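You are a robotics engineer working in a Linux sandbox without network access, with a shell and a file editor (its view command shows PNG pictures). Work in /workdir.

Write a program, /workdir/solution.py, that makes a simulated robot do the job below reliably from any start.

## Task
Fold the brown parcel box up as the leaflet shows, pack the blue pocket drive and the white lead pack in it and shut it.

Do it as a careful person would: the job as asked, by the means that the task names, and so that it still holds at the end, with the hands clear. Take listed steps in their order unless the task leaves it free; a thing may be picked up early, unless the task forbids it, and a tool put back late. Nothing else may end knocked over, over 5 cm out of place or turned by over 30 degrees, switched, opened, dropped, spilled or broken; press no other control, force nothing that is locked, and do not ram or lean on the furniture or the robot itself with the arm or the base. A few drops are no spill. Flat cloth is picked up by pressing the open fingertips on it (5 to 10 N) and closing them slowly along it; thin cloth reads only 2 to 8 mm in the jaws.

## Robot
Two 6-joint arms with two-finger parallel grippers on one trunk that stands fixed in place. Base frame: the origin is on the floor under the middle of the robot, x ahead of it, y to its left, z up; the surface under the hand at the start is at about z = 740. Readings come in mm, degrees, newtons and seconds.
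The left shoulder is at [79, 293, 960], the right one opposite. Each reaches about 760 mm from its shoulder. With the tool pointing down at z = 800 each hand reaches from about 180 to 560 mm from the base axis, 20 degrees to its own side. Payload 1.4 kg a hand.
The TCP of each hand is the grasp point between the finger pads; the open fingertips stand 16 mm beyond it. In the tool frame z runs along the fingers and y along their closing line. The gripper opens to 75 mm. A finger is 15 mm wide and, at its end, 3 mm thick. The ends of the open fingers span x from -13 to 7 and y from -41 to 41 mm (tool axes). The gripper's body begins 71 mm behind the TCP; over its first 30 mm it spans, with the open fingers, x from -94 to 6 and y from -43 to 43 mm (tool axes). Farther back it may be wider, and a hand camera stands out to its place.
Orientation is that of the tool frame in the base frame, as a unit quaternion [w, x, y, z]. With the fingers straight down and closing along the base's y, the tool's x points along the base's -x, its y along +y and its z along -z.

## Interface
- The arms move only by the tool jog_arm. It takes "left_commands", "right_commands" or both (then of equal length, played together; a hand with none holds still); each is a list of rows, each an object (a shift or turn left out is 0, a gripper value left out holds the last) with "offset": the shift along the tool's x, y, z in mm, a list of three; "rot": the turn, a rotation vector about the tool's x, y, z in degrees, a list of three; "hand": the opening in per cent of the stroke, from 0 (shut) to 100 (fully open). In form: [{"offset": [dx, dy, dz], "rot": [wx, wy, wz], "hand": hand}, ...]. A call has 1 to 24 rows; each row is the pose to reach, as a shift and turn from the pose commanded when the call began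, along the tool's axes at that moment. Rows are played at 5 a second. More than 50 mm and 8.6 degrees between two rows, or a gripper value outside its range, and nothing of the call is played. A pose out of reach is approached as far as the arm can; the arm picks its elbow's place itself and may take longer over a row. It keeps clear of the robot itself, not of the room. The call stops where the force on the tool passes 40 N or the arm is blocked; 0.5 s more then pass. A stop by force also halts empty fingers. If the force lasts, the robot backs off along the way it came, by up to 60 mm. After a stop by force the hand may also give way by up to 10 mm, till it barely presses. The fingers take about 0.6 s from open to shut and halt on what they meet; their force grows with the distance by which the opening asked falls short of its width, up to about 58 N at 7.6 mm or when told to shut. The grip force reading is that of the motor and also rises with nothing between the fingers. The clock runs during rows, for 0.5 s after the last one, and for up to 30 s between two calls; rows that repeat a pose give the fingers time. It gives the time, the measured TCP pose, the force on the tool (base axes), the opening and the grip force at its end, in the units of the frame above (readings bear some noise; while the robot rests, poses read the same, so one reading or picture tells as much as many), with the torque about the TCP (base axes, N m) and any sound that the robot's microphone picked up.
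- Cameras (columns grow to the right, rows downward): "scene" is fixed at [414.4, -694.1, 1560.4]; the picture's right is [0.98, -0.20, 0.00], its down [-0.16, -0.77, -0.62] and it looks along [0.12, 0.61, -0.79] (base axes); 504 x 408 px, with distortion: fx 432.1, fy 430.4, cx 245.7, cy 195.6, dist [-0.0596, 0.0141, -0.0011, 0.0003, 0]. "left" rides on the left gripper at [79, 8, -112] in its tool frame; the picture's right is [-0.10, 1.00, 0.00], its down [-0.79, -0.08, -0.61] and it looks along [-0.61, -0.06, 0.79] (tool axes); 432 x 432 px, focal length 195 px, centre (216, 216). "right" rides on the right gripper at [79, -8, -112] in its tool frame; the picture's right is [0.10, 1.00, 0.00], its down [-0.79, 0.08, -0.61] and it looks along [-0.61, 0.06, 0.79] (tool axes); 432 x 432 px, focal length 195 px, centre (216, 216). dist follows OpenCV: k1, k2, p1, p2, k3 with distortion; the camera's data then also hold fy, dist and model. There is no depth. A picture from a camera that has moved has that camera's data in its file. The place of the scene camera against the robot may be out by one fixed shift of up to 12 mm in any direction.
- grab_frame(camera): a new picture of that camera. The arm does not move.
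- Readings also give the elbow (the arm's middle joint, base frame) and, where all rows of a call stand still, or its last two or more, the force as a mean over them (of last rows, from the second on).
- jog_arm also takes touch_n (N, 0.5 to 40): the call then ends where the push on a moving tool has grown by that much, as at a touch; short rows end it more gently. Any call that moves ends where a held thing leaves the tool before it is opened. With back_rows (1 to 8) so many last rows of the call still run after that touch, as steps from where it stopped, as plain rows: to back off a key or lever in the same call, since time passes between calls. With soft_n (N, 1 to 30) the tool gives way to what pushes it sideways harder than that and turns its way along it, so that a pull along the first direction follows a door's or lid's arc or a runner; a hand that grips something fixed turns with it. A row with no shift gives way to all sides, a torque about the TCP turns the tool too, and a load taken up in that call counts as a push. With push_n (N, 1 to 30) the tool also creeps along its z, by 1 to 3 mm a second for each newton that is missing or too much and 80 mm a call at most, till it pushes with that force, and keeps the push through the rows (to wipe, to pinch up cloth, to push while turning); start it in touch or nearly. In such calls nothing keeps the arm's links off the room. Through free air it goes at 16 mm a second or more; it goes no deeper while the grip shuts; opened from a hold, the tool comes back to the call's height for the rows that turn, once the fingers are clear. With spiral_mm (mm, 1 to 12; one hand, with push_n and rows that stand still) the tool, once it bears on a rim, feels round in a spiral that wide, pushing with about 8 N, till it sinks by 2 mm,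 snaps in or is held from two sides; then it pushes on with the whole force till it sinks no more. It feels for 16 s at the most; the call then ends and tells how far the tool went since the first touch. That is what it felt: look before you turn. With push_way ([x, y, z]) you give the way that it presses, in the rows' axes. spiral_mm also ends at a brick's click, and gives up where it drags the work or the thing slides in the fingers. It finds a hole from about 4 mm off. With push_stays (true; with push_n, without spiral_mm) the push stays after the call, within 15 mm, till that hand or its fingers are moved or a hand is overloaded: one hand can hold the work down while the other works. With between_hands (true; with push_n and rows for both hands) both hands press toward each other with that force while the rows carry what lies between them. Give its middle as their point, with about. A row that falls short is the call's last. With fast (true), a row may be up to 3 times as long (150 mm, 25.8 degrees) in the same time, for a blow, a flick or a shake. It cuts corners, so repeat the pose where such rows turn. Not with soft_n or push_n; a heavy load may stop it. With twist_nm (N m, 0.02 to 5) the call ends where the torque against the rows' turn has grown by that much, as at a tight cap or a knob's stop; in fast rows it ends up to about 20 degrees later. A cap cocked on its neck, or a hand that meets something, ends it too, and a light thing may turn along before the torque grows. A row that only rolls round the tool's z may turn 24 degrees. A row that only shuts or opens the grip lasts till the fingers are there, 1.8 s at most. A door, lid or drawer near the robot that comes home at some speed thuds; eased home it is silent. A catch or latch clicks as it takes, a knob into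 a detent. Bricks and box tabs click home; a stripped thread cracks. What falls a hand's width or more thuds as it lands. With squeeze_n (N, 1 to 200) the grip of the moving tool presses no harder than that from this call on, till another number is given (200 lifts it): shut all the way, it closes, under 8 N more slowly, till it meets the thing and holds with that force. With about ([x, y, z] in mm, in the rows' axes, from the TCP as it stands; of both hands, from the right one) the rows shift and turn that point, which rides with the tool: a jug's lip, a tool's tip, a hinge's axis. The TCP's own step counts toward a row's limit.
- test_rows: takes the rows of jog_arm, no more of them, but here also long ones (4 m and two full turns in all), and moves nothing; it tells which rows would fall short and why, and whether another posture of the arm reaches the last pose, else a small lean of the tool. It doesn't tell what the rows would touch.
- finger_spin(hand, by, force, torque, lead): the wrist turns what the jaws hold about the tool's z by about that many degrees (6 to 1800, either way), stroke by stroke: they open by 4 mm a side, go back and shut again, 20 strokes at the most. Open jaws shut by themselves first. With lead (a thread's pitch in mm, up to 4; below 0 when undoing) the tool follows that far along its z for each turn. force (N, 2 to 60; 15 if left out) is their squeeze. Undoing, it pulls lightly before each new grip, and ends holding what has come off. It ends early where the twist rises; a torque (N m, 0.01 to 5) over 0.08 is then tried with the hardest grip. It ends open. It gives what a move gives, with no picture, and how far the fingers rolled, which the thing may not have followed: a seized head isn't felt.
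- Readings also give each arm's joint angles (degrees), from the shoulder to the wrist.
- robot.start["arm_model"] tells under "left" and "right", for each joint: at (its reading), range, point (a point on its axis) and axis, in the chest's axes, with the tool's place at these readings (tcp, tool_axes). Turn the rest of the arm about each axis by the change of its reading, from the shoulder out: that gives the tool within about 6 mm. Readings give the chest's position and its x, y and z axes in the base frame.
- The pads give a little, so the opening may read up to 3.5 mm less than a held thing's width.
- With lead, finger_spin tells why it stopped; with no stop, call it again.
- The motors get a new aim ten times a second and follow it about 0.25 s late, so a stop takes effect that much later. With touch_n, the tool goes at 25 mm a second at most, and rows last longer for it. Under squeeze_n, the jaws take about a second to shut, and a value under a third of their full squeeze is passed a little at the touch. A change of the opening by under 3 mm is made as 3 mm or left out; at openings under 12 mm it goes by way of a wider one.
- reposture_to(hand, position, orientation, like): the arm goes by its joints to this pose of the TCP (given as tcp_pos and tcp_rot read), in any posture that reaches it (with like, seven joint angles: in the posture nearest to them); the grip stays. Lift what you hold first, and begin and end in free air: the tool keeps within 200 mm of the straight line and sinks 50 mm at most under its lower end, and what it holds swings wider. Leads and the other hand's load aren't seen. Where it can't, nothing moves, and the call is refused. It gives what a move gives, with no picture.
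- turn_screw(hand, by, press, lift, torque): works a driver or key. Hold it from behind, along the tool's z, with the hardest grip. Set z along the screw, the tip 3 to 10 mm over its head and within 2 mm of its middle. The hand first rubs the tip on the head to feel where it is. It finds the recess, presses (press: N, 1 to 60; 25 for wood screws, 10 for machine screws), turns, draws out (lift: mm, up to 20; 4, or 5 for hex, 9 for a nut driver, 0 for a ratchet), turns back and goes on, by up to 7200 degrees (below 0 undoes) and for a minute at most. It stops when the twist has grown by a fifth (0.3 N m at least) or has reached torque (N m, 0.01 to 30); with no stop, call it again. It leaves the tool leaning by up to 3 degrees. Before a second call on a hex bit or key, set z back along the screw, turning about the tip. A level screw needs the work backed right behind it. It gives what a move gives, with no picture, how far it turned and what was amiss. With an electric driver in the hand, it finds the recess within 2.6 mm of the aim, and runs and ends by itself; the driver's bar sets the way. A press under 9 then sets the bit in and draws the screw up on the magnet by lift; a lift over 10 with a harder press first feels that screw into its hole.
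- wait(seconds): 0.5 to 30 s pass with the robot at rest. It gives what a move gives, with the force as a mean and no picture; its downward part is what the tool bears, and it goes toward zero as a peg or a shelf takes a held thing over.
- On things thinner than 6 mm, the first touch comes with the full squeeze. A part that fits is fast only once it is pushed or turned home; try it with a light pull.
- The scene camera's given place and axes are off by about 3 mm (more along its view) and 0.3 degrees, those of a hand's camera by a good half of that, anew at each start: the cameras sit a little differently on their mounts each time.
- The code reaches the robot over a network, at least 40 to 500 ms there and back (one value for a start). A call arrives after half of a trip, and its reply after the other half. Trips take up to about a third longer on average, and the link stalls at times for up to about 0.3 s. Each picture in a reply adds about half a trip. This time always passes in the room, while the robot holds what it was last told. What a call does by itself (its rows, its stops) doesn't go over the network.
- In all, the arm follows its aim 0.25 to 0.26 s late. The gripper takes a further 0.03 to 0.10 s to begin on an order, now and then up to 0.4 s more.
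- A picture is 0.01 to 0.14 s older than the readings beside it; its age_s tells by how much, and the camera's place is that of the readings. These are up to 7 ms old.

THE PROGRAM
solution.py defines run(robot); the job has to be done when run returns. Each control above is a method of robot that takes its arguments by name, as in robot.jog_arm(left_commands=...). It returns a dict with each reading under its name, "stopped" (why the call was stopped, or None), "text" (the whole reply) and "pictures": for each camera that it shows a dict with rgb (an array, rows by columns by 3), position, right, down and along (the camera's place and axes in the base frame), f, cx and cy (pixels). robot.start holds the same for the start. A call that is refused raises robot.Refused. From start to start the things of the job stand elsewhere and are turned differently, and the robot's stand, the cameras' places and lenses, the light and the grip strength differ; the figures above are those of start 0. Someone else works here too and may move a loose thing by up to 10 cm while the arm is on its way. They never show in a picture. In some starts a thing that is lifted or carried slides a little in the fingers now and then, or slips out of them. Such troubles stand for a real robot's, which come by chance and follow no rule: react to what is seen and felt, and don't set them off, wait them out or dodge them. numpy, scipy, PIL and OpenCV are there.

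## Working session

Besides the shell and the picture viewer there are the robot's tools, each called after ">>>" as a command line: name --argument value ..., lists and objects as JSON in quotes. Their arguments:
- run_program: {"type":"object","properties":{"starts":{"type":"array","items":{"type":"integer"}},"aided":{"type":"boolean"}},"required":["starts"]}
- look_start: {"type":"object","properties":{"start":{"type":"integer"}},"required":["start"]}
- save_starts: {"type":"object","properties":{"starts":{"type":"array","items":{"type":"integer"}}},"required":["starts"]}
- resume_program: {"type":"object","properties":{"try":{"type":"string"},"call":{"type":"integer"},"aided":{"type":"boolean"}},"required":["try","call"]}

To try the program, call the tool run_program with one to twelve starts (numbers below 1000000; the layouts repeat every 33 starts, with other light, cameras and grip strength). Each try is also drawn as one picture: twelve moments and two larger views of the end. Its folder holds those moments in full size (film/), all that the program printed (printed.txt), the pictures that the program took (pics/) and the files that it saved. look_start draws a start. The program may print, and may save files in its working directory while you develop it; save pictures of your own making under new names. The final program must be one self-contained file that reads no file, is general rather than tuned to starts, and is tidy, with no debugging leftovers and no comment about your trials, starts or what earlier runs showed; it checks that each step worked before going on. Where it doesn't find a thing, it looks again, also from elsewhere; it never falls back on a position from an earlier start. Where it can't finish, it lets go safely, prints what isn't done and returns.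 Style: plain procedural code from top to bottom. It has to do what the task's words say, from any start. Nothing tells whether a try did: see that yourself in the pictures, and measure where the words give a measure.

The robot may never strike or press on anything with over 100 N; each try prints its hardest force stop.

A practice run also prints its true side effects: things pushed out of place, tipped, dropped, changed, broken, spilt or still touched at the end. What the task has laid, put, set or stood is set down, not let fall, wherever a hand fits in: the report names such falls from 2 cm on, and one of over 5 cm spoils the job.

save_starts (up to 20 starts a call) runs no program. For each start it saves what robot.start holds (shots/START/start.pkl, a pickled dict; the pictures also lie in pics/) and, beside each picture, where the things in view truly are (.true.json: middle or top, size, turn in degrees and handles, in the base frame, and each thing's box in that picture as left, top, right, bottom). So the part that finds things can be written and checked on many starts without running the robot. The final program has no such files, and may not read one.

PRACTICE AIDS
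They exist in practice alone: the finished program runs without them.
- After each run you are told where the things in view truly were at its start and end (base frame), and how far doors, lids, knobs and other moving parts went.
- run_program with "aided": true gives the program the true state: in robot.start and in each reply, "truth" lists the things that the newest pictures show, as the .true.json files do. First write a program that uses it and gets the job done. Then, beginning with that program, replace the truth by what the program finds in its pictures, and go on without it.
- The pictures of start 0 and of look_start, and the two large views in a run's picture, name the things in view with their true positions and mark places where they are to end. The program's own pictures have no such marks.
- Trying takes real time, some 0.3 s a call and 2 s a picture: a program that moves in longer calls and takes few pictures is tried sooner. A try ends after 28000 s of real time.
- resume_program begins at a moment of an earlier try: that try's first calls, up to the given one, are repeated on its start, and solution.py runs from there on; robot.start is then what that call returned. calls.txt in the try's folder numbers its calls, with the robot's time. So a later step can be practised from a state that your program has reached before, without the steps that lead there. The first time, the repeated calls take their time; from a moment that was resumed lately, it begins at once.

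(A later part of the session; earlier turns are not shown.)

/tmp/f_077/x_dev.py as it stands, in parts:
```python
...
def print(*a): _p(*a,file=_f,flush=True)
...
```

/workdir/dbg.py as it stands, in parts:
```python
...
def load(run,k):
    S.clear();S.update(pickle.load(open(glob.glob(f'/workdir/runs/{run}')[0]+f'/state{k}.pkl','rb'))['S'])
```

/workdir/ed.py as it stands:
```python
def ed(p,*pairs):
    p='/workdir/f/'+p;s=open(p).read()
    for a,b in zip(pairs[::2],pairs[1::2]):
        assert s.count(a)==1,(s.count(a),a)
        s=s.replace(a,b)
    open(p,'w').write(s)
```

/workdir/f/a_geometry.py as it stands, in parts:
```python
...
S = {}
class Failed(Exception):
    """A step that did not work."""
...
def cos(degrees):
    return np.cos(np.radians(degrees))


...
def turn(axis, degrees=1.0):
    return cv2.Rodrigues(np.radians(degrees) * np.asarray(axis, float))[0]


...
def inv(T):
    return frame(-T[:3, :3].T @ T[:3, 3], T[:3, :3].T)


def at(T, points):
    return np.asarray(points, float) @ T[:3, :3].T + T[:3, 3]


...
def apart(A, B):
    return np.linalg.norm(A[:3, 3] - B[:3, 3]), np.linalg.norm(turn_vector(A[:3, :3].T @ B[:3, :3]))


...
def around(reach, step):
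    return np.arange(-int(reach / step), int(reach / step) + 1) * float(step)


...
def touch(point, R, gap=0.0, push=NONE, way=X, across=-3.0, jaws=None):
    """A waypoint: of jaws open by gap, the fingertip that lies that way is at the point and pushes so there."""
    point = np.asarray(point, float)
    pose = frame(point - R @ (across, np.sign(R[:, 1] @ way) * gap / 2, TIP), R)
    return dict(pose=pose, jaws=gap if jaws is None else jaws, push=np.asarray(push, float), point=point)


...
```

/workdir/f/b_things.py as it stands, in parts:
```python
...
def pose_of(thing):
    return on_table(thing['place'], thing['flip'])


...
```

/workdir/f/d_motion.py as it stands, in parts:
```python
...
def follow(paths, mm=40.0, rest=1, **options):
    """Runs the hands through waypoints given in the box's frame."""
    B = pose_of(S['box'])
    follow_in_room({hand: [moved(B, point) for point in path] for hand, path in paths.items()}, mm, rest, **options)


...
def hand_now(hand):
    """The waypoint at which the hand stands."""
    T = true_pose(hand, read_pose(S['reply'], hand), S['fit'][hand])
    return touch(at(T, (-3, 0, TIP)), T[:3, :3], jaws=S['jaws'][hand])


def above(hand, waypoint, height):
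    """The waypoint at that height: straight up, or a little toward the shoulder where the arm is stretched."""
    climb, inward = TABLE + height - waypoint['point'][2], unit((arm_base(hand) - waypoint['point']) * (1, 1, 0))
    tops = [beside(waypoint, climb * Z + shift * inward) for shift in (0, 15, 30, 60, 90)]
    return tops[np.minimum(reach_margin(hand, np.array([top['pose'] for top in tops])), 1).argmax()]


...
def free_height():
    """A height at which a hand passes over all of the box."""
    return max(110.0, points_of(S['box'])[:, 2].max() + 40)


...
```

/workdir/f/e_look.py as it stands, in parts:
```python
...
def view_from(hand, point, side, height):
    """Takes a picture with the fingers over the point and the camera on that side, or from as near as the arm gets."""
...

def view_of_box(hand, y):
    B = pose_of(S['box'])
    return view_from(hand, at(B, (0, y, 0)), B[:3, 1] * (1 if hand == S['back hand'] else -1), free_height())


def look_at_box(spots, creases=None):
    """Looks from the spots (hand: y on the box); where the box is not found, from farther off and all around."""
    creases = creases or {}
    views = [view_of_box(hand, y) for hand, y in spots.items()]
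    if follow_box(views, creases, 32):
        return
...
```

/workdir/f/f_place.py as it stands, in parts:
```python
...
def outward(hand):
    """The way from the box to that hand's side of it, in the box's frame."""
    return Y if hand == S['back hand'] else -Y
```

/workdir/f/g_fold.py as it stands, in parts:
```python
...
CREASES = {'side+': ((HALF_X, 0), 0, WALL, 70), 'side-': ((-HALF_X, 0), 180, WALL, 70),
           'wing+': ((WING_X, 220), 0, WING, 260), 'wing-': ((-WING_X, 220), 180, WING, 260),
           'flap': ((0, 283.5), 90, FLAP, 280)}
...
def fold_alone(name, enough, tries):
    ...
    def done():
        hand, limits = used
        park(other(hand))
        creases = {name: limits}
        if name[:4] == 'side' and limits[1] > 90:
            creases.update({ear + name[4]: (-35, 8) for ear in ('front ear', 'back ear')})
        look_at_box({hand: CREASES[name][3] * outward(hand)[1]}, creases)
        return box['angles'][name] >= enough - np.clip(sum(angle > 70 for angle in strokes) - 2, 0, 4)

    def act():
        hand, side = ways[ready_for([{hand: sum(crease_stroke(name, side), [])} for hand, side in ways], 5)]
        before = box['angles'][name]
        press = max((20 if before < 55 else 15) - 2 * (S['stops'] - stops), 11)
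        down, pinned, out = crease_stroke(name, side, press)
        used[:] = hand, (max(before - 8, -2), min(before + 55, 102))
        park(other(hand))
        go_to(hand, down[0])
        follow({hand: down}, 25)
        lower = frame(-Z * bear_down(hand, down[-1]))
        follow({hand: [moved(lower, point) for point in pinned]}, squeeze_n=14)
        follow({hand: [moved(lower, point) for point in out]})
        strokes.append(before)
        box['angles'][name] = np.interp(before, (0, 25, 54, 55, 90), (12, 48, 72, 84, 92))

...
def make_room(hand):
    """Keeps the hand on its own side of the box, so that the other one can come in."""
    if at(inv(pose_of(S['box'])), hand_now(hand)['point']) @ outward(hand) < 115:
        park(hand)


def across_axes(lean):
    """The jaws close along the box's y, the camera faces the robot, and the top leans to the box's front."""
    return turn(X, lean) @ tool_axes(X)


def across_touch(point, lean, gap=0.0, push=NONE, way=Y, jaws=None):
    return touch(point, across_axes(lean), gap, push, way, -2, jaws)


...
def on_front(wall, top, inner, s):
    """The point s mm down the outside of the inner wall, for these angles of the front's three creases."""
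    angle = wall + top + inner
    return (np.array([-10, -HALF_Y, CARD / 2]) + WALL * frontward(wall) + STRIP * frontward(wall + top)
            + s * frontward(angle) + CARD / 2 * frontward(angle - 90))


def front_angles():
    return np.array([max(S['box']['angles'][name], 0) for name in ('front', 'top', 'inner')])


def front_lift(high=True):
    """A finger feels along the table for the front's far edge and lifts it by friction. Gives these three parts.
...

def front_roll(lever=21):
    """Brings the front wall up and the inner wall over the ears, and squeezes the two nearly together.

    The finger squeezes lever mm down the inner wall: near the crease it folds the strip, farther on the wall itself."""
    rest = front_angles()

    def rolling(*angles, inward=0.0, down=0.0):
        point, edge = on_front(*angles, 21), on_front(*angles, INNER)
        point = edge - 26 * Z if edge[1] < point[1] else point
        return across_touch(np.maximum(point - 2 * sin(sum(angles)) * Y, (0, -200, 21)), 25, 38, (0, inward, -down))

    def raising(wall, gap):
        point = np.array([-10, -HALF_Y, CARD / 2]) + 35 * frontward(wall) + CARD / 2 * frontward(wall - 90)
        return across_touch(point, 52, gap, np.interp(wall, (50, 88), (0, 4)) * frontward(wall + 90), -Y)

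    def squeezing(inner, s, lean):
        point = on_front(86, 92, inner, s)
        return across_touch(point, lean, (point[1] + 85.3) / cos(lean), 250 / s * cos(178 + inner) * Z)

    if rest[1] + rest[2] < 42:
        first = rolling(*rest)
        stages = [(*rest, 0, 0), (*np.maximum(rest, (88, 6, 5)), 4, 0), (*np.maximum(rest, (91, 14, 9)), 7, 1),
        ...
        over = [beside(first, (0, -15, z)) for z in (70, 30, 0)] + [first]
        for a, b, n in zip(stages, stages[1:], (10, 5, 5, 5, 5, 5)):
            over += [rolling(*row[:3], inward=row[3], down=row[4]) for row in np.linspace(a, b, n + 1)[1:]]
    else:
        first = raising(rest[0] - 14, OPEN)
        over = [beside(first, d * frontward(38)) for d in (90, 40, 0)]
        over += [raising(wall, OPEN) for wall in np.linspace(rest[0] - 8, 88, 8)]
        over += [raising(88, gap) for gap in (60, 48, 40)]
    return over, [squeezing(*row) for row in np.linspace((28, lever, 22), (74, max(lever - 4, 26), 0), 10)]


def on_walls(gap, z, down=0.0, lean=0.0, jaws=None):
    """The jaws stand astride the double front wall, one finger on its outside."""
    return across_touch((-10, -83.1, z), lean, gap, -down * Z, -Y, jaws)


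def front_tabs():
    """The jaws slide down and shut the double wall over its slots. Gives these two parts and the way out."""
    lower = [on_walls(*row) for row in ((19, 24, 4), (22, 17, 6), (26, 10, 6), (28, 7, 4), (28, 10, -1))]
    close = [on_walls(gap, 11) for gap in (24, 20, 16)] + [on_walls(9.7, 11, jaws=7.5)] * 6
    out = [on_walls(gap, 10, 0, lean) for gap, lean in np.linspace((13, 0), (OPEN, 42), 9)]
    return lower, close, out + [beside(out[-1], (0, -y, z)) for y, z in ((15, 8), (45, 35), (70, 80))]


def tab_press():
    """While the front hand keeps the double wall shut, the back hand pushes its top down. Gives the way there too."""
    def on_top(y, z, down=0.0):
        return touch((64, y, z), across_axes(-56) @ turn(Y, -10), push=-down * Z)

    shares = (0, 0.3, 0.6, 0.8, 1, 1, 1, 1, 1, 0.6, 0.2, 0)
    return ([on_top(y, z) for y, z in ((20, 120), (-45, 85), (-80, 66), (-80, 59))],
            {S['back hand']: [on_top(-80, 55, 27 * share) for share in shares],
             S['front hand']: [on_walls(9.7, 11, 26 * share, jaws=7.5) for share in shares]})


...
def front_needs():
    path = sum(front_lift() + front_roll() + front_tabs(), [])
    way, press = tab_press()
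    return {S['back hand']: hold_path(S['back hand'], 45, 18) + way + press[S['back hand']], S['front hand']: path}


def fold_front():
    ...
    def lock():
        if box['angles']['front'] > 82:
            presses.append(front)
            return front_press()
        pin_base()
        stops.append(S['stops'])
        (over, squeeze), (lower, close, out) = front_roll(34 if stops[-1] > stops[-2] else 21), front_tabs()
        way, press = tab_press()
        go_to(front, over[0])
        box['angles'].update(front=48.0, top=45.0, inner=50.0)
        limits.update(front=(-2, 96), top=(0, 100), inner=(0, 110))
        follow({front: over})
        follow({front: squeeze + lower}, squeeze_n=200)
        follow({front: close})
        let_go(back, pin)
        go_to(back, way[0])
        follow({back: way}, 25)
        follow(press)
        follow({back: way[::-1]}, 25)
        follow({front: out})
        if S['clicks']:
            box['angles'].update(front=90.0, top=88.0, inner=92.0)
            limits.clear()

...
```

```bash
cd /workdir; cat > t30.py <<'E'
import glob,pickle,sys,numpy as np
def v(x): return '('+','.join(f'{t:.0f}' for t in x)+')'
for d in sorted(sum((glob.glob(f'runs/{p}*') for p in sys.argv[1:]),[])):
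    try: C=pickle.load(open(d+'/calls.pkl','rb'))
    except: continue
    L=[c for c in C if c['who'][0].startswith('lock:')]
    if not L: continue
    l0=int(L[0]['who'][0][5:]);out=[]
    for i,c in enumerate(L):
        k=int(c['who'][0][5:])-l0
        nxt=int(L[i+1]['who'][0][5:])-l0 if i+1<len(L) else None
        if k in(0,1) and (nxt!=k or c['odd']):
            h,t=list(c['tips'].items())[0];A=c['A']
            out.append(f"{'O' if k==0 else 'S'}{v(t[0][1:])}F{t[1][2]:.0f}g{t[2]:.0f}[{A['front']:.0f},{A['top']:.0f},{A['inner']:.0f}]"+('!' if c['odd'] else ''))
    print(d[5:].replace('start',''),h[0],v(L[0]['place']),' '.join(out))
E
python3 t30.py 075 076 077 079
```

```text
075_37 l (381,-86,178) O(-76,38)F13g38[82,92,14] S(-70,9)F-3g27[88,74,85]
075_47 l (399,-93,190) O(-79,38)F17g38[76,93,14] S(-69,9)F1g29[88,66,89]
075_48 l (395,-85,178) O(-79,38)F16g38[74,92,15] S(-69,12)F0g29[88,79,76]
075_50 l (397,-85,179) O(-78,38)F14g38[79,93,13] S(-69,9)F-2g27[88,72,86]
075_51 l (389,-87,179) O(-78,37)F13g38[77,93,14] S(-70,9)F-3g27[88,72,86]
075_52 l (387,-82,179) O(-80,39)F17g38[74,93,14] S(-76,28)F1g18[88,74,87]! S(-70,8)F-2g27[88,75,84]
075_54 l (384,-110,173) O(-79,39)F16g38[75,93,13] S(-68,9)F-2g27[88,84,75]
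075_55 l (441,-20,181) O(-79,38)F15g38[74,94,13] S(-69,9)F-1g27[88,82,76]
075_56 l (404,-100,178) O(-77,37)F12g38[79,93,12] S(-70,8)F-2g27[88,73,86]
075_57 l (387,-85,179) O(-77,38)F14g38[76,91,16] S(-69,9)F-2g27[88,87,72]
075_59 l (395,-85,178) O(-78,38)F15g38[75,94,13] S(-68,8)F-6g28[88,61,95] O(-68,57)F2g40[90,36,57] S(-74,30)F0g26[86,59,82]! S(-71,7)F-2g27[88,62,96]
076_34 l (436,-10,180) O(-78,38)F13g38[74,94,13] S(-73,28)F0g21[87,70,82]! S(-69,7)F-3g27[88,78,80]
076_46 l (386,-87,179) O(-79,37)F16g38[74,94,12] S(-66,29)F22g30[91,26,104]
076_47 l (376,-110,179) O(-81,39)F20g38[72,92,16] S(-76,27)F1g16[88,76,88]! S(-69,8)F-2g26[88,77,82]
076_50 l (389,-85,179) O(-77,37)F14g38[81,93,13] S(-76,32)F1g23[88,68,80]! O(-69,57)F1g40[88,44,46] S(-68,8)F-3g27[88,77,82]
076_60 l (401,-100,185) O(-79,37)F14g38[72,92,16] S(-68,10)F-1g26[88,74,84]
076_61 l (397,-88,179) O(-80,39)F18g38[74,93,14] S(-68,9)F-2g26[88,80,80]
076_62 l (386,-132,180) O(-79,37)F15g38[75,93,14] S(-68,11)F-0g29[88,82,72]
076_63 l (383,35,174) O(-71,39)F12g38[89,87,12] S(-70,45)F14g39[91,87,10]! O(-70,54)F1g40[92,50,3] S(-71,10)F-1g26[89,96,62]
076_65 l (391,-86,179) O(-78,38)F15g38[78,93,13] S(-69,11)F-0g29[90,70,108]
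077_34 l (436,-14,180) O(-79,37)F13g38[74,94,12] S(-68,10)F-0g26[88,72,86]
077_36 r (409,-164,7) O(-71,41)F13g38[91,75,13] S(-71,45)F16g26[91,89,7]! O(-69,53)F1g40[92,49,1] S(-71,10)F-1g26[89,90,67]
077_40 l (396,-85,178) O(-80,38)F17g38[73,93,14] S(-69,9)F-3g26[88,76,83]
077_41 r (390,-110,360) O(-76,37)F12g38[79,93,12] S(-69,10)F-2g28[88,67,90]
077_45 l (393,-87,179) O(-78,38)F14g38[78,93,13] S(-70,9)F-3g27[88,66,92]
077_53 l (385,97,171) O(-70,42)F13g38[92,75,12] S(-71,48)F14g34[91,87,7]! O(-70,54)F1g40[92,51,2] S(-71,10)F-2g26[89,90,68]
077_54 l (383,-100,173) O(-79,39)F17g38[75,93,13] S(-69,8)F-4g27[88,72,86]
077_55 l (442,-46,181) O(-79,37)F16g38[75,94,13] S(-70,7)F-3g26[88,64,94] O(-69,58)F2g40[89,38,57] S(-69,11)F-1g26[88,65,92]
077_62 l (386,-133,180) O(-81,38)F14g38[73,94,13] S(-69,11)F-1g27[88,80,77]
077_64 l (374,-134,174) O(-80,38)F17g38[76,93,13] S(-68,9)F-2g28[88,76,81]
079_102 r (410,-169,6) O(-72,37)F8g38[88,88,12] S(-70,43)F16g39[89,89,12]! O(-70,55)F-2g40[90,51,5] S(-70,9)F-5g28[88,72,85]
079_107 r (390,-108,361) O(-73,37)F8g38[86,89,12] S(-70,42)F16g27[88,63,53]! O(-69,55)F2g40[91,44,39] S(-69,8)F-3g26[88,84,74]
079_115 l (462,23,185) O(-76,38)F13g38[79,93,12] S(-68,8)F-2g27[88,74,84]
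079_119 l (380,97,180) O(-79,39)F19g38[76,92,15] S(-74,29)F1g19[88,81,76]! S(-69,10)F-2g27[88,85,74]
079_131 l (386,-86,178) O(-81,40)F19g38[74,93,14] S(-69,9)F-4g26[88,78,81]
079_34 l (451,-8,180) O(-78,38)F15g38[74,93,13] S(-68,12)F0g27[88,77,80]
079_36 r (427,-147,6) O(-71,40)F13g38[91,76,12] S(-71,46)F15g26[91,88,7]! O(-69,54)F2g40[91,49,2] S(-71,11)F1g27[89,92,64]
079_41 r (389,-97,361) O(-74,36)F8g38[84,92,12] S(-70,11)F-0g28[88,71,85]
079_45 l (395,-86,179) O(-79,38)F17g38[75,93,14] S(-69,8)F-0g28[88,66,90]
079_54 l (382,-109,174) O(-80,39)F16g38[76,93,13] S(-69,10)F-2g26[88,72,87]
079_64 l (387,-134,179) O(-76,37)F11g38[83,93,12] S(-75,36)F30g28[83,91,16] O(-68,57)F2g40[90,50,12] S(-68,10)F-0g27[90,97,59]
```

```bash
cd /workdir; cp -r f /tmp/f_079; python3 - <<'E'
from ed import ed
ed('e_look.py','''def view_of_box(hand, y):
    B = pose_of(S['box'])
    return view_from(hand, at(B, (0, y, 0)), B[:3, 1] * (1 if hand == S['back hand'] else -1), free_height())


def look_at_box(spots, creases=None):
    """Looks from the spots (hand: y on the box); where the box is not found, from farther off and all around."""
    creases = creases or {}
    views = [view_of_box(hand, y) for hand, y in spots.items()]
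''','''def view_of_box(hand, y, x=0.0):
    B = pose_of(S['box'])
    return view_from(hand, at(B, (x, y, 0)), B[:3, 1] * (1 if hand == S['back hand'] else -1), free_height())


def look_at_box(spots, creases=None, aside=0.0):
    """Looks from the spots (hand: y on the box); where the box is not found, from farther off and all around.

    From the middle line a side at 20 degrees looks like one at 50: a view from aside tells them apart."""
    creases = creases or {}
    views = [view_of_box(hand, y, aside) for hand, y in spots.items() if aside]
    views += [view_of_box(hand, y) for hand, y in spots.items()]
''')
ed('g_fold.py','''        look_at_box({hand: CREASES[name][3] * outward(hand)[1]}, creases)
''','''        (x, _), _, _, y = CREASES[name]
        look_at_box({hand: y * outward(hand)[1]}, creases, x if strokes and limits[0] < 50 else 0)
''','''        used[:] = hand, (max(before - 8, -2), min(before + 55, 102))
''','''        used[:] = hand, (before - 8 if before > 72 else max(before - 30, -2), min(before + 55, 102))
''',
'''    if at(inv(pose_of(S['box'])), hand_now(hand)['point']) @ outward(hand) < 115:
''','''    if tip_in_box(hand) @ outward(hand) < 115:
''',
'''def front_roll(lever=21):
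    """Brings the front wall up and the inner wall over the ears, and squeezes the two nearly together.

    The finger squeezes lever mm down the inner wall: near the crease it folds the strip, farther on the wall itself."""
    rest = front_angles()
''','''def front_uncreased():
    return front_angles()[1:].sum() < 42


def front_roll():
    """Brings the front wall up and the inner wall over the ears."""
    rest = front_angles()
''','''    def squeezing(inner, s, lean):
        point = on_front(86, 92, inner, s)
        return across_touch(point, lean, (point[1] + 85.3) / cos(lean), 250 / s * cos(178 + inner) * Z)

    if rest[1] + rest[2] < 42:
''','''    if front_uncreased():
''','''    return over, [squeezing(*row) for row in np.linspace((28, lever, 22), (74, max(lever - 4, 26), 0), 10)]
''','''    return over


def front_squeeze(lever):
    """Squeezes front wall and inner wall nearly together.

    The finger bears lever mm down the inner wall: near the crease it folds the strip, farther on the wall itself."""
    path = []
    for inner, s, lean in np.linspace((28, lever, 22), (74, max(lever - 4, 26), 0), 10):
        point = on_front(86, 92, inner, s)
        path.append(across_touch(point, lean, (point[1] + 85.3) / cos(lean), 250 / s * cos(178 + inner) * Z))
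    return path
''','''    """While the front hand keeps the double wall shut, the back hand pushes its top down. Gives the way there too."""
    def on_top(y, z, down=0.0):
        return touch((64, y, z), across_axes(-56) @ turn(Y, -10), push=-down * Z)

    shares = (0, 0.3, 0.6, 0.8, 1, 1, 1, 1, 1, 0.6, 0.2, 0)
    return ([on_top(y, z) for y, z in ((20, 120), (-45, 85), (-80, 66), (-80, 59))],
            {S['back hand']: [on_top(-80, 55, 27 * share) for share in shares],
             S['front hand']: [on_walls(9.7, 11, 26 * share, jaws=7.5) for share in shares]})
''','''    """While the front hand keeps the double wall shut, the back hand pushes its top down. Gives the way there,
    the press, and the way back, which begins by opening since an edge of card may have got between the fingers."""
    def on_top(y, z, down=0.0, gap=0.0):
        return touch((64, y, z), across_axes(-56) @ turn(Y, -10), gap, -down * Z, -Z)

    way, shares = ((20, 120), (-45, 85), (-80, 66), (-80, 59)), (0, 0.3, 0.6, 0.8, 1, 1, 1, 1, 1, 0.6, 0.2, 0)
    return ([on_top(y, z) for y, z in way],
            {S['back hand']: [on_top(-80, 55, 27 * share) for share in shares],
             S['front hand']: [on_walls(9.7, 11, 26 * share, jaws=7.5) for share in shares]},
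            [on_top(y, z, 0, 16) for y, z in way[-1:] * 3 + way[::-1]])
''','''    path = sum(front_lift() + front_roll() + front_tabs(), [])
    way, press = tab_press()
''','''    path = sum(front_lift() + (front_roll(), front_squeeze(21)) + front_tabs(), [])
    way, press, _ = tab_press()
''','''        (over, squeeze), (lower, close, out) = front_roll(34 if stops[-1] > stops[-2] else 21), front_tabs()
        way, press = tab_press()
''','''        fresh, over, (lower, close, out), (way, press, away) = front_uncreased(), front_roll(), front_tabs(), tab_press()
''','''        follow({front: squeeze + lower}, squeeze_n=200)
''','''        upright = np.interp(tip_in_box(front)[1], (-78, -73), (0, 1)) if fresh else stops[-1] > stops[-2]
        follow({front: front_squeeze(21 + 13 * upright) + lower}, squeeze_n=200)
        if tip_in_box(front)[2] > 24:
            S['stops'] += 1
            raise Failed('the inner wall did not go down')
''','''        follow({back: way[::-1]}, 25)
''','''        follow({back: away}, 25)
''')
ed('d_motion.py','''def above(hand, waypoint, height):''','''def tip_in_box(hand):
    return at(inv(pose_of(S['box'])), hand_now(hand)['point'])


def above(hand, waypoint, height):''')
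E
grep -n "hand_now(" f/h_items.py; cat f/h_items.py; cat mock.py; cat mk.py
```

```text
134:    if (hand_now(hand)['point'] - end['point'])[2] > 9:
# ---------------------------------------------------------------- the items

def grip_on(item, side, lean):
    """The waypoint that takes the item across its width, in the item's frame."""
    return touch((0, 4 * side, item['floor'] + 5 + lean / 10), tool_axes(side * Y, lean), jaws=2 * item['half'][0] + 16)


def choose_grip(item):
    """The best margin of reach, with the hand, the camera's side and the lean that give it."""
    options = []
    for lean in (20, 28, 10, 3):
        for hand in HANDS:
            for side in MARK:
                grip = moved(pose_of(item), grip_on(item, side, lean))
                poses = np.array([beside(grip, z * Z)['pose'] for z in (0, 80)])
                room = np.interp(headroom(S['box']['place'][None], poses)[0], (-8, 1.5, 5), (2.1, 3, 5))
                margin = min(reach_margin(hand, poses).min(), clearance(hand, poses).min() + 2, room)
                options.append((margin, hand, side, lean))
    return max(options, key=lambda option: option[0])


def follow_item(item, view):
    """Updates the item's place from the view, if it fits; the item may lie on the table or on the card."""
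    view = dict(view, table=view['table'] + view['card'])
    for reach in (16, 120):
        trial = dict(item)
        search_place([view], trial, reach, reach / 2)
        if fit_outline([view], trial, (8, 4, 3))[0] > 0.75:
            item['place'] = trial['place']
            return True
    return False


def look_at_item(item):
    hand = min(HANDS, key=lambda hand: np.linalg.norm(arm_base(hand)[:2] - item['place'][:2]) - 100 * SIDE[hand])
    park(other(hand))
    view = view_from(hand, pose_of(item)[:3, 3] + 20 * SIDE[hand] * Y, SIDE[hand] * Y, free_height())
    if not follow_item(item, view):
        find_item(item)


def pull_nearer(item):
    """Lays a fingertip on an item that no grip reaches and draws it toward the middle of the left arm's range.

    Where the box is in the way of that, it moves the box instead."""
    top = pose_of(item)[:3, 3] + item['thick'] * Z
    back = unit((arm_base('left') - top) * (1, 1, 0))
    options = [('left', touch(top, turn(np.cross(Z, back), tilt) @ tool_axes(turn(Z, swing) @ back)))
               for tilt in (30, 40, 50, 60, 15, 0, -15) for swing in (90, -90)]
    others = np.vstack([at(pose_of(thing), points_of(thing)) for thing in [S['box']] + S['items'] if thing is not item])
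    spare = np.minimum(gap_to(item, others) - 1, 8)
    for most, y in lattice((130, 90, 60, 40), (230, 300, 160, 90)):
        shift = np.array([380, y, top[2]]) - top
        shift *= min(most / np.linalg.norm(shift), 1)
        free = all((gap_to(item, others - t * shift) > spare).all() for t in np.linspace(0, 1, 8))
        if free and np.linalg.norm(shift) > 30 and drag(options, shift, 2):
            item['place'] = item['place'] + 0.9 * shift
            return look_at_item(item)
    start = max((start for _, start in options), key=lambda start: min(reach_margin('left', start['pose']), 6))
    ready_for([{}], 8, [beside(start, d * back)['pose'] for d in (0, 60, 120)])


def within_reach(item):
    for _ in range(5):
        if choose_grip(item)[0] > 2:
            break
        look_at_item(item)
        if choose_grip(item)[0] <= 2:
            pull_nearer(item)
    margin, *grip = choose_grip(item)
    if margin < 0:
        raise Failed(f"the {item['name']} cannot be reached")
    return grip


def take(item, hand, side, lean):
    """Comes over the item, looks where it lies now, and takes it."""
    grip = grip_on(item, side, lean)
    park(other(hand))
    for _ in range(3):
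        aim = pose_of(item)
        over = moved(aim, beside(grip, 80 * Z, OPEN))
        rise(hand, free_height())
        travel(hand, above(hand, over, free_height()))
        follow_in_room({hand: [over]})
        if not follow_item(item, shoot(hand)):
            find_item(item)
            raise Failed(f"the {item['name']} lay elsewhere")
        if apart(aim, pose_of(item))[0] < 15:
            break
    grip = moved(pose_of(item), grip)
    if reach_margin(hand, grip['pose']) < 0:
        raise Failed(f"the {item['name']} lay out of that grip's reach")
    follow_in_room({hand: [beside(grip, z * Z) for z in (60, 35, 35, 15, 4, 0)]}, 30)
    follow_in_room({hand: [dict(grip, jaws=0)] * 6}, squeeze_n=25)
    if not -6 < S['reply'][hand + '_finger_gap'] - 2 * item['half'][0] < 3:
        raise Failed(f"the {item['name']} is not rightly in the fingers")


def item_way(item, hand, grip, goal):
    """Waypoints that carry the gripped item to just over the goal, level, and no higher than what it passes needs."""
    start = pose_of(item)
    spin = bearing(*(goal[:3, :3] @ start[:3, :3].T)[1::-1, 0])
    shares = np.linspace(0, 1, int(np.linalg.norm(goal[:2, 3] - start[:2, 3]) / 20) + 6)
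    ways = [[frame(np.append((start + t * (goal - start))[:2, 3], TABLE), turn(Z, t * angle) @ start[:3, :3])
             for t in shares] for angle in (spin, spin - 360 * np.sign(spin))]
    way = max(ways, key=lambda way: reach_margin(hand, np.array([frame(60 * Z) @ T @ grip['pose'] for T in way])).min())
    first, last = clearance(hand, np.array([start, goal]) @ grip['pose'])
    for k, T in enumerate(way):
        T[:3, 3] += sidestep(hand, T @ grip['pose'], min(first + 2 * k, last + 2 * (len(way) - 1 - k), 3))
    own = np.vstack([points_of(item) * (1, 1, 0), at(grip['pose'], TOOL_CORNERS) - 20 * Z])
    others = np.vstack([at(pose_of(thing), points_of(thing)) + thing['thick'] / 2 * Z
                        for thing in [S['box']] + S['items'] if thing is not item])
    heights = []
    for T in way:
        offsets = others - at(T, own)[:, None]
        heights.append(max([18.0, *(offsets[np.linalg.norm(offsets[..., :2], axis=-1) < 35, 2] + 12)]))
    heights = [max(heights[max(k - 1, 0):k + 2]) for k in range(len(way))]
    return [moved(frame(z * Z) @ T, dict(grip, jaws=0, push=1.5 * Z)) for T, z in zip(way, heights)]


def move_item(item, hand, side, lean, goal):
    """Takes the item and sets it down with its underside's middle at the goal (a frame in the room)."""
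    take(item, hand, side, lean)
    grip = grip_on(item, side, lean)
    way = item_way(item, hand, grip, goal)
    end = moved(goal @ frame(-item['floor'] * Z), dict(grip, jaws=0))
    S['carrying'] = True
    follow_in_room({hand: way + [beside(end, (way[-1]['point'] - end['point'])[2] * Z)]}, 25)
    if S['reply'][hand + '_finger_gap'] < item['thick'] / 2:
        forget_trail(hand)
        raise Failed(f"the {item['name']} slipped out of the fingers")
    follow_in_room({hand: [beside(end, 8 * Z), beside(end, 3 * Z), end, dict(end, push=-2 * Z)]}, 15)
    if (hand_now(hand)['point'] - end['point'])[2] > 9:
        raise Failed(f"the {item['name']} did not go down to its place")
    S['carrying'] = False
    jaws = 2 * item['half'][0] + 7
    follow_in_room({hand: [beside(end, z * Z, jaws) for z in (0, 0, 0, 0, 15, 30, 85)]})
    item['place'] = np.array([*goal[:2, 3], bearing(goal[1, 0], goal[0, 0])])


def set_aside(item, zone):
    """Moves an item that lies in the zone of the work (points in the room) to the nearest free spot outside it."""
    def done():
        return gap_to(item, zone).min() > 14

    def act():
        hand, side, lean = within_reach(item)
        if done():
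            return
        places = lattice(range(230, 600, 15), range(60, 440, 15), range(0, 360, 15))
        frames, grip = on_table(places), grip_on(item, side, lean)
        spots = spread_over(frames, points_of(item) * (1.4, 1.1, 0))
        margins = [reach_margin(hand, frame(z * Z) @ frames @ grip['pose']) for z in (0, 80)]
        margins += [charted('footing', spots).min(1) / 2, clearance(hand, frames @ grip['pose'])]
        margins += [(gap_to(rest, spots).min(1) - 15) / 3 for rest in S['items'] if rest is not item]
        busy = np.vstack([zone, at(pose_of(S['box']), points_of(S['box']))])
        margins.append([((np.abs(at(inv(T), busy)[:, :2]) - item['half']).max(1).min() - 20) / 3 for T in frames])
        best = (np.minimum(np.min(margins, 0), 7) - 0.004 * place_distance(places, item['place'])).argmax()
        move_item(item, hand, side, lean, frames[best])

    until(f"Setting the {item['name']} aside", done, act, 4)


def berth(item, s):
    """Where the item is let down in the box: along that side wall, tipped so that the finger clears the wall."""
    return frame((s * (62 - item['half'][0]), 4, CARD + item['half'][0] * sin(8)), turn(Y, -8 * s))


def packed(item):
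    corners = at(inv(pose_of(S['box'])) @ pose_of(item), item['points'])
    return np.abs(corners[:, 0]).max() < 73 and -62 < corners[:, 1].min() and corners[:, 1].max() < 72


def pack_item(item, s):
    box, tried = S['box'], []

    def done():
        if tried:
            hand, y = tried[-1], 40 * outward(tried[-1])[1]
            look_at_box({hand: y})
            if not follow_item(item, view_of_box(hand, y)):
                find_item(item)
            item['floor'] = CARD * (np.abs(at(inv(pose_of(box)), pose_of(item)[:3, 3])[:2]).max() < HALF_Y)
        return packed(item)

    def act():
        hand, side, lean = within_reach(item)
        inside = berth(item, s) @ frame(R=turn(Z, 0 if side * outward(hand)[1] > 0 else 180))
        grip = grip_on(item, side, lean)
        tried.append(hand)
        look_at_box({hand: 40 * outward(hand)[1]})
        job = {hand: [beside(moved(inside, grip), z * Z) for z in (70, 0)]}
        ready_for([job], next_grips=[] if item['floor'] else [moved(pose_of(item), grip)['pose']])
        move_item(item, hand, side, lean, pose_of(box) @ inside @ np.diag([box['flip'], 1, 1, 1]))
        item['floor'] = CARD

    until(f"Packing the {item['name']}", done, act, 5)
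# mock.py STATEFILE... : runs the plan from state1 with no physics and no vision; lists reach trouble
import sys,glob,pickle,os,time
for f in sorted(glob.glob('/workdir/f/*.py')):
    if '/x_' not in f: exec(compile(open(f).read(),f,'exec'))
np.set_printoptions(suppress=True,linewidth=200,precision=0)
V=os.environ.get('V')
class Robot:
    class Refused(Exception): pass
    def __init__(s): s.T=dict(S['command']);s.t=0;s.gap={h:75 for h in HANDS};s.n=0
    def reply(s):
        r=dict(stopped=None,text='',time_s=s.t)
        for h,T in s.T.items():
            x,y,z,w=Rotation.from_matrix(T[:3,:3]).as_quat();r[h+'_tcp_pos']=T[:3,3];r[h+'_tcp_rot']=[w,x,y,z];r[h+'_finger_gap']=s.gap[h] or 50;r[h+'_joint angles']=[0]*7;r[h+'_contact_force']=np.zeros(3);r[h+'_grasp_force']=0
        return r
    def reposture_to(s,**k): s.t+=1;return s.reply()
    def jog_arm(s,**k):
        for h in HANDS:
            rows=k.get(h+'_commands')
            if not rows: continue
            assert len(rows)<=24;A=s.T[h];prev=A
            for r in rows:
                T=A@frame(r['offset'],turn(r['rot']));d,a=apart(prev,T);assert d<=50 and a<=8.6,(d,a);prev=T
                if h=='left' and BIN[0] is not None and binder_gap(h,T)<12: kk='BIN'+who();bad[kk]=min(bad.get(kk,99),round(binder_gap(h,T)));V and print(log[-1],kk,rows.index(r),len(rows),T[:3,3],T[:3,0]*10,binder_gap(h,T),clearance(h,T[None]))
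            s.T[h]=prev;s.gap[h]=rows[-1]['hand']*.75;n=len(rows)
        s.t+=n*.2+.8;s.n+=1;return s.reply()
def who():
    fr=sys._getframe(2);w=[]
    while fr and len(w)<3:
        if fr.f_code.co_name not in('play','follow','follow_in_room','until','<lambda>','<listcomp>','<dictcomp>','go_to'): w.append(fr.f_code.co_name+':'+str(fr.f_lineno))
        fr=fr.f_back
    return '<'.join(w)
_cf=command_for;bad={}
def command_for(h,w):
    m=reach_margin(h,w['pose'])
    c=clearance(h,w['pose'][None])[0]
    if V=='air' and c<-6 and 'act' not in who()[:4] and 'hold' not in who()[:4]: k='AIR'+who();bad[k]=min(bad.get(k,0),round(float(c)))
    if m<-.5: k=h[0]+':'+who();bad[k]=min(bad.get(k,0),round(float(m)))
    return _cf(h,w)
def shoot(c): S['robot'].t+=.5;S['pics']=S.get('pics',0)+1;return {}
def follow_box(v,c,r):
    a=S['box']['angles']
    if 'front' in c and a['front']<5: a['front']+=3 if a['front']<2 else 31
    if a['front']==48: a.update(front=90,top=90,inner=90);S['clicks']=2
    return True
def follow_item(i,v): return True
_take=take
def take(i,h,*a):
    try: _take(i,h,*a)
    except Failed as e:
        if 'rightly' not in str(e): raise
    i['thick0']=i['thick']
def wrap(n):
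    f=globals()[n]
    def w(*a):
        r=f(*a);log.append(f"{n[:5]}{(a[0]['place'] if isinstance(a[0],dict) else S['box']['place']).round().astype(int)}");return r
    globals()[n]=w
for n in('carry_box','drag_blank','move_item','pull_nearer'): wrap(n)
_rf=ready_for
def ready_for(jobs,spare=1.5,next_grips=()):
    k=_rf(jobs,spare,next_grips);m=job_margins(S['box']['place'][None],jobs[k],S['items'],next_grips)[0]
    if m<spare: log.append(f'!m{m:.0f}')
    return k
def add_air():
    free=(S['footing']>0).astype(np.uint8);inside=free|(free.cumsum(0)==0)|(free.sum(0)<=25)
    a,b=(cv2.distanceTransform(p.astype(np.uint8),cv2.DIST_L2,5) for p in (inside,1-inside));S.setdefault('air',(a-b)*CELL)
BIN=[None]
def rechart(r):
    global top_view
    BIN[0]=None
    if not os.path.exists(f'/tmp/tv/{r}.pkl'): return
    T=pickle.load(open(f'/tmp/tv/{r}.pkl','rb'));top_view=lambda v,c:T.max(0);chart_table([])
    for c in pickle.load(open(f'runs/{r}/calls.pkl','rb')):
        if 'ring binder' in c['P']:
            x,y=c['P']['ring binder'][:2].round()
            if x%10==8: x,y=x+3,y-85
            BIN[0]=np.array([x-143,y-40])+pickle.load(open(f'runs/{r}/state1.pkl','rb'))['off'][:2];return
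def binder_gap(h,T):
    T=true_pose(h,T,S['fit'][h]);w=at(T,WRIST_IN_TOOL)
    P=np.vstack([at(T,np.vstack([TOOL_CORNERS,(-90,72,-55),(-90,-72,-55),(0,41,16),(0,-41,16)])),w+110*unit((w-arm_base(h))*(1,1,0))])
    d=np.column_stack([BIN[0][0]-P[:,0],BIN[0][1]-P[:,1],P[:,2]-TABLE-330])
    return np.where(d.max(1)>0,np.linalg.norm(np.maximum(d,0),axis=1),d.max(1)).min()
files={}
for d in sorted(glob.glob('/workdir/runs/*/state1.pkl')): files[int(d.split('start')[1].split('/')[0])]=d
for i in ([int(a) for a in sys.argv[1:]] or sorted({k%33:k for k in sorted(files)}.values(),key=lambda k:k%33)):
    S.clear();S.update(pickle.load(open(files[i],'rb'))['S']);S['adrift']=set();add_air();rechart(files[i].split('/')[-2]);S['stops']=0;S['trail']=[];S['robot']=Robot();S['reply']=S['robot'].reply();log=[];bad.clear();t0=time.time()
    S['box']={**new_box(),'place':S['box']['place']}
    S['items']=[{**new_item(*a),'place':it['place']} for it,a in zip(S['items'],(('lead pack','white',100,50,20),('pocket drive','blue',98,54,17)))]
    S['box']['flip']=1.0 if cos(S['box']['place'][2])<0 else -1.0;S['front hand'],S['back hand']=HANDS[::int(S['box']['flip'])]
    try:
        for k,step in enumerate(STEPS[1:]):
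            log.append(f'|{k+1}');step()
            if k==0: log.append(f"home{S['home'].astype(int)}")
    except Failed as e: log.append('FAILED '+str(e))
    print(i,re.sub(' +',' ',' '.join(log)).replace('[ ','['),bad or '','t',round(S['robot'].t),'pics',S['pics'],'cpu',round(time.time()-t0))
import resource;print('rss',resource.getrusage(resource.RUSAGE_SELF).ru_maxrss//1000)
# mk.py [final] [stop=K] [res=RUNDIR:K[:CALL[:STEP]],...] [extra=NAME]: build solution.py from f/
import sys,glob,pickle,zlib,base64,py_compile,re
a=dict(x.split('=') if '=' in x else (x,1) for x in sys.argv[1:])
parts=[p for p in sorted(glob.glob('/workdir/f/*.py')) if '/x_' not in p]
s='\n\n\n'.join(open(p).read().rstrip() for p in parts)+'\n'
if 'final' not in a:
    RS=[]
    for spec in a['res'].split(',') if 'res' in a else []:
        d,k,*more=spec.split(':');d=(glob.glob(f'/workdir/runs/{d}') or glob.glob(f'/workdir/runs/{d}*'))[0]
        raw=open(f'{d}/state{k}.pkl','rb').read();st=pickle.loads(raw);AT=None;t=st['t'];n=st['n']
        if more:
            n=int(more[0]);c=[c for c in pickle.load(open(d+'/calls.pkl','rb')) if c['n']<=n][-1];t=c['t']
            AT=(n,c['P']['brown parcel box'].tolist(),{k:float(v) for k,v in c['A'].items()},int(more[1]) if more[1:] else None)
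        print('resume',d.split('/')[-1],'call',n,'t',t,[l for l in open(d+'/calls.txt') if l.startswith(f"{n} ")])
        RS.append((t,base64.b64encode(zlib.compress(raw)).decode(),AT))
    s+='\n\n'+open('/workdir/f/x_dev.py').read()+f"\nSTOP={a.get('stop',99)}\nRESUMES={RS!r}\n"
    if 'extra' in a: s+=open(f"/workdir/f/x_{a['extra']}.py").read()
open('/workdir/solution.py','w').write(s);py_compile.compile('/workdir/solution.py',doraise=True)
```

```bash
cd /workdir; python3 - <<'E'
from ed import ed
ed('g_fold.py','''        fresh, over, (lower, close, out), (way, press, away) = front_uncreased(), front_roll(), front_tabs(), tab_press()
''','''        fresh, over = front_uncreased(), front_roll()
        (lower, close, out), (way, press, away) = front_tabs(), tab_press()
''')
E
awk 'length>120{print FILENAME": "FNR}' f/[a-hz]_*.py; python3 mock.py 124 102 115 64 53 2>&1 | cut -c1-520
```

```text
124 |1 move_[395 300 165] move_[560 240 30] home[444 -12 180] |2 drag_[410 -124 180] carry[444 -108 144] carry[452 -168 138] carry[412 36 222] |3 carry[444 -12 180] |4 |5 carry[476 -24 168] carry[460 -24 168] |6 carry[444 -24 186] |7 move_[481 -24 6] move_[410 -32 6] |8 carry[444 -12 180]  t 1330 pics 104 cpu 31
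102 |1 home[428 -132 6] |2 drag_[418 -160 19] carry[396 -168 12] |3 |4 |5 carry[356 -168 0] carry[412 -132 6] carry[412 -132 12] |6 carry[348 48 6] !m0 |7 carry[428 -132 6] move_[464 -124 6] carry[412 -120 6] move_[377 -120 6] |8  t 1242 pics 101 cpu 21
115 |1 move_[560 300 165] home[468 24 180] |2 drag_[458 -208 171] carry[468 -276 222] carry[452 -288 222] !m4 |3 carry[480 -103 197] carry[484 24 186] carry[460 24 174] carry[484 24 174] carry[460 12 186] |4 carry[468 24 180] |5 carry[516 -24 168] carry[500 -24 168] carry[516 -84 162] carry[508 -72 162] carry[516 -84 162] !m3 !m3 |6 carry[460 -12 186] |7 move_[497 -12 6] pull_[561 192 170] carry[460 24 180] move_[425 20 0] |8  t 1547 pics 112 cpu 43
64 |1 home[388 -132 180] |2 drag_[418 -160 213] carry[388 -156 186] |3 |4 carry[388 -120 180] |5 |6 |7 move_[425 -124 180] move_[353 -124 0] |8 carry[388 -96 174]  t 1074 pics 97 cpu 13
53 |1 move_[260 375 15] move_[455 375 105] home[372 96 180] |2 drag_[322 80 190] carry[372 96 174] carry[348 96 180] |3 carry[380 96 180] |4 |5 carry[372 96 174] |6 carry[372 0 186] |7 move_[409 0 6] move_[338 -8 6] |8  t 1189 pics 101 cpu 20
rss 166
```

```bash
cd /workdir; python3 mk.py && tail -3 solution.py | cut -c1-100
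```

```text
STOP=99
RESUMES=[]
```

>>> run_program --starts '[124,102,36,107,64,115,53,63,61,62,22,60]' --aided true

```text
start 124: the program ran to its end; ended at 1276 s after 598 calls; force stops 0; side effects: none; picture: runs/080_start124/film.png
truly, at the start (base frame, mm): brown parcel box middle [512.0, -196.0, 741.0], turned 180.0 degrees; blue pocket drive middle [535.0, 103.0, 748.0], turned 95.0 degrees; brown parcel box inside top [512.0, -198.0, 743.0], turned 180.0 degrees; white lead pack middle [426.0, 194.0, 750.0], turned -101.0 degrees; brown parcel box right lid wing middle [413.0, -406.0, 741.0], turned to 0.0 degrees (shut 90.0, open 0.0); brown parcel box right back ear middle [403.0, -301.0, 741.0], turned to 0.0 degrees (shut 90.0, open 0.0); brown parcel box lid flap middle [511.0, -500.0, 741.0], turned to 0.0 degrees (shut 90.0, open 0.0); brown parcel box lid middle [511.0, -403.0, 741.0], turned to 0.0 degrees (shut 90.0, open 0.0); brown parcel box back wall middle [511.0, -302.0, 741.0], turned to -0.0 degrees (shut 90.0, open 0.0); brown parcel box right side middle [403.0, -195.0, 741.0], turned to 0.0 degrees (shut 90.0, open 0.0)
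truly, at the end (base frame, mm): brown parcel box wall top middle [449.0, 65.0, 791.0], turned to 89.0 degrees (shut 90.0, open 0.0); brown parcel box front wall middle [449.0, 69.0, 766.0], turned to 89.4 degrees (shut 90.0, open 0.0); brown parcel box inner wall middle [449.0, 61.0, 766.0], turned to 90.2 degrees (shut 90.0, open 0.0); brown parcel box lid flap middle [449.0, 57.0, 770.0], turned to 86.9 degrees (shut 90.0, open 0.0); brown parcel box back wall middle [449.0, -96.0, 766.0], turned to 87.5 degrees (shut 90.0, open 0.0); brown parcel box right side middle [365.0, -13.0, 766.0], turned to 89.4 degrees (shut 90.0, open 0.0); brown parcel box right lid wing middle [370.0, -17.0, 771.0], turned to 90.5 degrees (shut 90.0, open 0.0)
truly, parts that move: brown parcel box right lid wing turns from 90 (shut) to 0 (open) degrees: 0 at the start, 0 to 135.4 on the way, 90.5 at the end; brown parcel box right back ear turns from 90 (shut) to 0 (open) degrees: 0 at the start, -1.9 to 171.5 on the way, 90.1 at the end; brown parcel box lid flap turns from 90 (shut) to 0 (open) degrees: 0 at the start, 0 to 135 on the way, 86.9 at the end; brown parcel box lid turns from 90 (shut) to 0 (open) degrees: 0 at the start, -0.4 to 92.8 on the way, 92.8 at the end; brown parcel box back wall turns from 90 (shut) to 0 (open) degrees: -0 at the start, -1.4 to 90.5 on the way, 87.5 at the end; brown parcel box right side turns from 90 (shut) to 0 (open) degrees: 0 at the start, 0 to 135.6 on the way, 89.4 at the end; brown parcel box left back ear turns from 90 (shut) to 0 (open) degrees: 0 at the start, -1.5 to 172 on the way, 90.1 at the end; brown parcel box left lid wing turns from 90 (shut) to 0 (open) degrees: 0 at the start, 0 to 135.7 on the way, 91.2 at the end

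start 102: the program ran to its end; ended at 1261 s after 615 calls; force stops 1, the hardest at 47 N; side effects: none; picture: runs/080_start102/film.png
truly, at the start (base frame, mm): brown parcel box middle [530.0, -216.0, 741.0], turned 19.0 degrees; blue pocket drive middle [510.0, 257.0, 748.0], turned -13.0 degrees; brown parcel box inside top [530.0, -214.0, 743.0], turned 19.0 degrees; white lead pack middle [362.0, 261.0, 750.0], turned 112.0 degrees; brown parcel box lid flap middle [433.0, 72.0, 741.0], turned to 0.0 degrees (shut 90.0, open 0.0); brown parcel box left lid wing middle [369.0, -48.0, 741.0], turned to 0.0 degrees (shut 90.0, open 0.0); brown parcel box lid middle [464.0, -20.0, 741.0], turned to 0.0 degrees (shut 90.0, open 0.0); brown parcel box right lid wing middle [556.0, 15.0, 741.0], turned to 0.0 degrees (shut 90.0, open 0.0); brown parcel box left back ear middle [394.0, -151.0, 741.0], turned to 0.0 degrees (shut 90.0, open 0.0); brown parcel box back wall middle [496.0, -115.0, 741.0], turned to -0.0 degrees (shut 90.0, open 0.0); brown parcel box left front ear middle [462.0, -352.0, 741.0], turned to -0.0 degrees (shut 90.0, open 0.0); brown parcel box left side middle [427.0, -251.0, 741.0], turned to 0.0 degrees (shut 90.0, open 0.0); brown parcel box wall top middle [573.0, -343.0, 741.0], turned to -0.0 degrees (shut 90.0, open 0.0); brown parcel box inner wall middle [582.0, -369.0, 741.0], turned to 0.0 degrees (shut 90.0, open 0.0); brown parcel box front wall middle [564.0, -316.0, 741.0], turned to -0.0 degrees (shut 90.0, open 0.0)
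truly, at the end (base frame, mm): brown parcel box wall top middle [421.0, -195.0, 790.0], turned to 91.9 degrees (shut 90.0, open 0.0); brown parcel box front wall middle [422.0, -198.0, 766.0], turned to 89.4 degrees (shut 90.0, open 0.0); brown parcel box inner wall middle [421.0, -191.0, 766.0], turned to 87.3 degrees (shut 90.0, open 0.0); brown parcel box lid flap middle [421.0, -187.0, 770.0], turned to 86.9 degrees (shut 90.0, open 0.0); brown parcel box left side middle [330.0, -125.0, 766.0], turned to 89.8 degrees (shut 90.0, open 0.0); brown parcel box left lid wing middle [334.0, -121.0, 771.0], turned to 90.1 degrees (shut 90.0, open 0.0); brown parcel box lid middle [413.0, -110.0, 790.0], turned to 92.8 degrees (shut 90.0, open 0.0); brown parcel box right side middle [497.0, -108.0, 766.0], turned to 89.5 degrees (shut 90.0, open 0.0)
truly, parts that move: brown parcel box lid flap turns from 90 (shut) to 0 (open) degrees: 0 at the start, 0 to 138.1 on the way, 86.9 at the end; brown parcel box left lid wing turns from 90 (shut) to 0 (open) degrees: 0 at the start, 0 to 138.2 on the way, 90.1 at the end; brown parcel box lid turns from 90 (shut) to 0 (open) degrees: 0 at the start, -0.5 to 92.8 on the way, 92.8 at the end; brown parcel box right lid wing turns from 90 (shut) to 0 (open) degrees: 0 at the start, 0 to 121.6 on the way, 90.2 at the end; brown parcel box left back ear turns from 90 (shut) to 0 (open) degrees: 0 at the start, -1.2 to 172 on the way, 89.9 at the end; brown parcel box back wall turns from 90 (shut) to 0 (open) degrees: -0 at the start, -1.6 to 90.5 on the way, 87.5 at the end; brown parcel box left front ear turns from 90 (shut) to 0 (open) degrees: -0 at the start, -1.2 to 172 on the way, 89.6 at the end; brown parcel box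 left side turns from 90 (shut) to 0 (open) degrees: 0 at the start, 0 to 130.9 on the way, 89.8 at the end

start 36: the program ran to its end; ended at 1424 s after 608 calls; force stops 3, the hardest at 52 N; side effects: none; picture: runs/080_start36/film.png
truly, at the start (base frame, mm): brown parcel box middle [530.0, -216.0, 741.0], turned 19.0 degrees; blue pocket drive middle [510.0, 257.0, 748.0], turned -13.0 degrees; brown parcel box inside top [530.0, -214.0, 743.0], turned 19.0 degrees; white lead pack middle [362.0, 261.0, 750.0], turned 112.0 degrees; brown parcel box left front ear middle [462.0, -353.0, 741.0], turned to -0.0 degrees (shut 90.0, open 0.0); brown parcel box left side middle [427.0, -251.0, 741.0], turned to 0.0 degrees (shut 90.0, open 0.0); brown parcel box inner wall middle [582.0, -369.0, 741.0], turned to 0.0 degrees (shut 90.0, open 0.0); brown parcel box wall top middle [573.0, -343.0, 741.0], turned to -0.0 degrees (shut 90.0, open 0.0); brown parcel box front wall middle [564.0, -317.0, 741.0], turned to -0.0 degrees (shut 90.0, open 0.0); brown parcel box left back ear middle [393.0, -151.0, 741.0], turned to 0.0 degrees (shut 90.0, open 0.0)
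truly, at the end (base frame, mm): brown parcel box wall top middle [422.0, -195.0, 791.0], turned to 88.7 degrees (shut 90.0, open 0.0); brown parcel box front wall middle [423.0, -198.0, 766.0], turned to 89.4 degrees (shut 90.0, open 0.0); brown parcel box lid flap middle [421.0, -187.0, 771.0], turned to 87.2 degrees (shut 90.0, open 0.0); brown parcel box left side middle [330.0, -126.0, 766.0], turned to 90.1 degrees (shut 90.0, open 0.0); brown parcel box lid middle [413.0, -110.0, 791.0], turned to 92.5 degrees (shut 90.0, open 0.0); brown parcel box right side middle [498.0, -108.0, 766.0], turned to 89.4 degrees (shut 90.0, open 0.0)
truly, parts that move: brown parcel box left front ear turns from 90 (shut) to 0 (open) degrees: -0 at the start, -1.2 to 172 on the way, 89.6 at the end; brown parcel box left side turns from 90 (shut) to 0 (open) degrees: 0 at the start, 0 to 126.6 on the way, 90.1 at the end; brown parcel box inner wall turns from 90 (shut) to 0 (open) degrees: 0 at the start, 0 to 110.8 on the way, 90.5 at the end; brown parcel box wall top turns from 90 (shut) to 0 (open) degrees: -0 at the start, -0.1 to 91.6 on the way, 88.7 at the end; brown parcel box front wall turns from 90 (shut) to 0 (open) degrees: -0 at the start, -0 to 95.1 on the way, 89.4 at the end; brown parcel box left back ear turns from 90 (shut) to 0 (open) degrees: 0 at the start, -1.3 to 172 on the way, 90.3 at the end; brown parcel box lid flap turns from 90 (shut) to 0 (open) degrees: 0 at the start, 0 to 134.4 on the way, 87.2 at the end; brown parcel box back wall turns from 90 (shut) to 0 (open) degrees: -0 at the start, -0.1 to 90.5 on the way, 87.5 at the end

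start 107: the program ran to its end; ended at 1418 s after 651 calls; force stops 4, the hardest at 55 N; side effects: none; picture: runs/080_start107/film.png
truly, at the start (base frame, mm): brown parcel box middle [466.0, -115.0, 741.0], turned -4.0 degrees; blue pocket drive middle [597.0, 238.0, 748.0], turned -138.0 degrees; brown parcel box inside top [467.0, -113.0, 743.0], turned -4.0 degrees; white lead pack middle [364.0, 299.0, 750.0], turned -27.0 degrees; brown parcel box inner wall middle [456.0, -276.0, 741.0], turned to 0.0 degrees (shut 90.0, open 0.0); brown parcel box wall top middle [457.0, -249.0, 741.0], turned to -0.0 degrees (shut 90.0, open 0.0); brown parcel box left front ear middle [351.0, -215.0, 741.0], turned to -0.0 degrees (shut 90.0, open 0.0); brown parcel box front wall middle [459.0, -221.0, 741.0], turned to -0.0 degrees (shut 90.0, open 0.0); brown parcel box right front ear middle [567.0, -229.0, 741.0], turned to -0.0 degrees (shut 90.0, open 0.0)
truly, at the end (base frame, mm): brown parcel box wall top middle [377.0, -175.0, 791.0], turned to 88.7 degrees (shut 90.0, open 0.0); brown parcel box front wall middle [377.0, -178.0, 766.0], turned to 89.4 degrees (shut 90.0, open 0.0); brown parcel box inner wall middle [377.0, -171.0, 767.0], turned to 90.5 degrees (shut 90.0, open 0.0); brown parcel box left side middle [292.0, -97.0, 766.0], turned to 90.6 degrees (shut 90.0, open 0.0); brown parcel box left lid wing middle [297.0, -93.0, 772.0], turned to 90.5 degrees (shut 90.0, open 0.0); brown parcel box lid middle [376.0, -90.0, 791.0], turned to 92.2 degrees (shut 90.0, open 0.0); brown parcel box right side middle [460.0, -96.0, 766.0], turned to 89.4 degrees (shut 90.0, open 0.0); brown parcel box back wall middle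 [375.0, -14.0, 766.0], turned to 87.7 degrees (shut 90.0, open 0.0)
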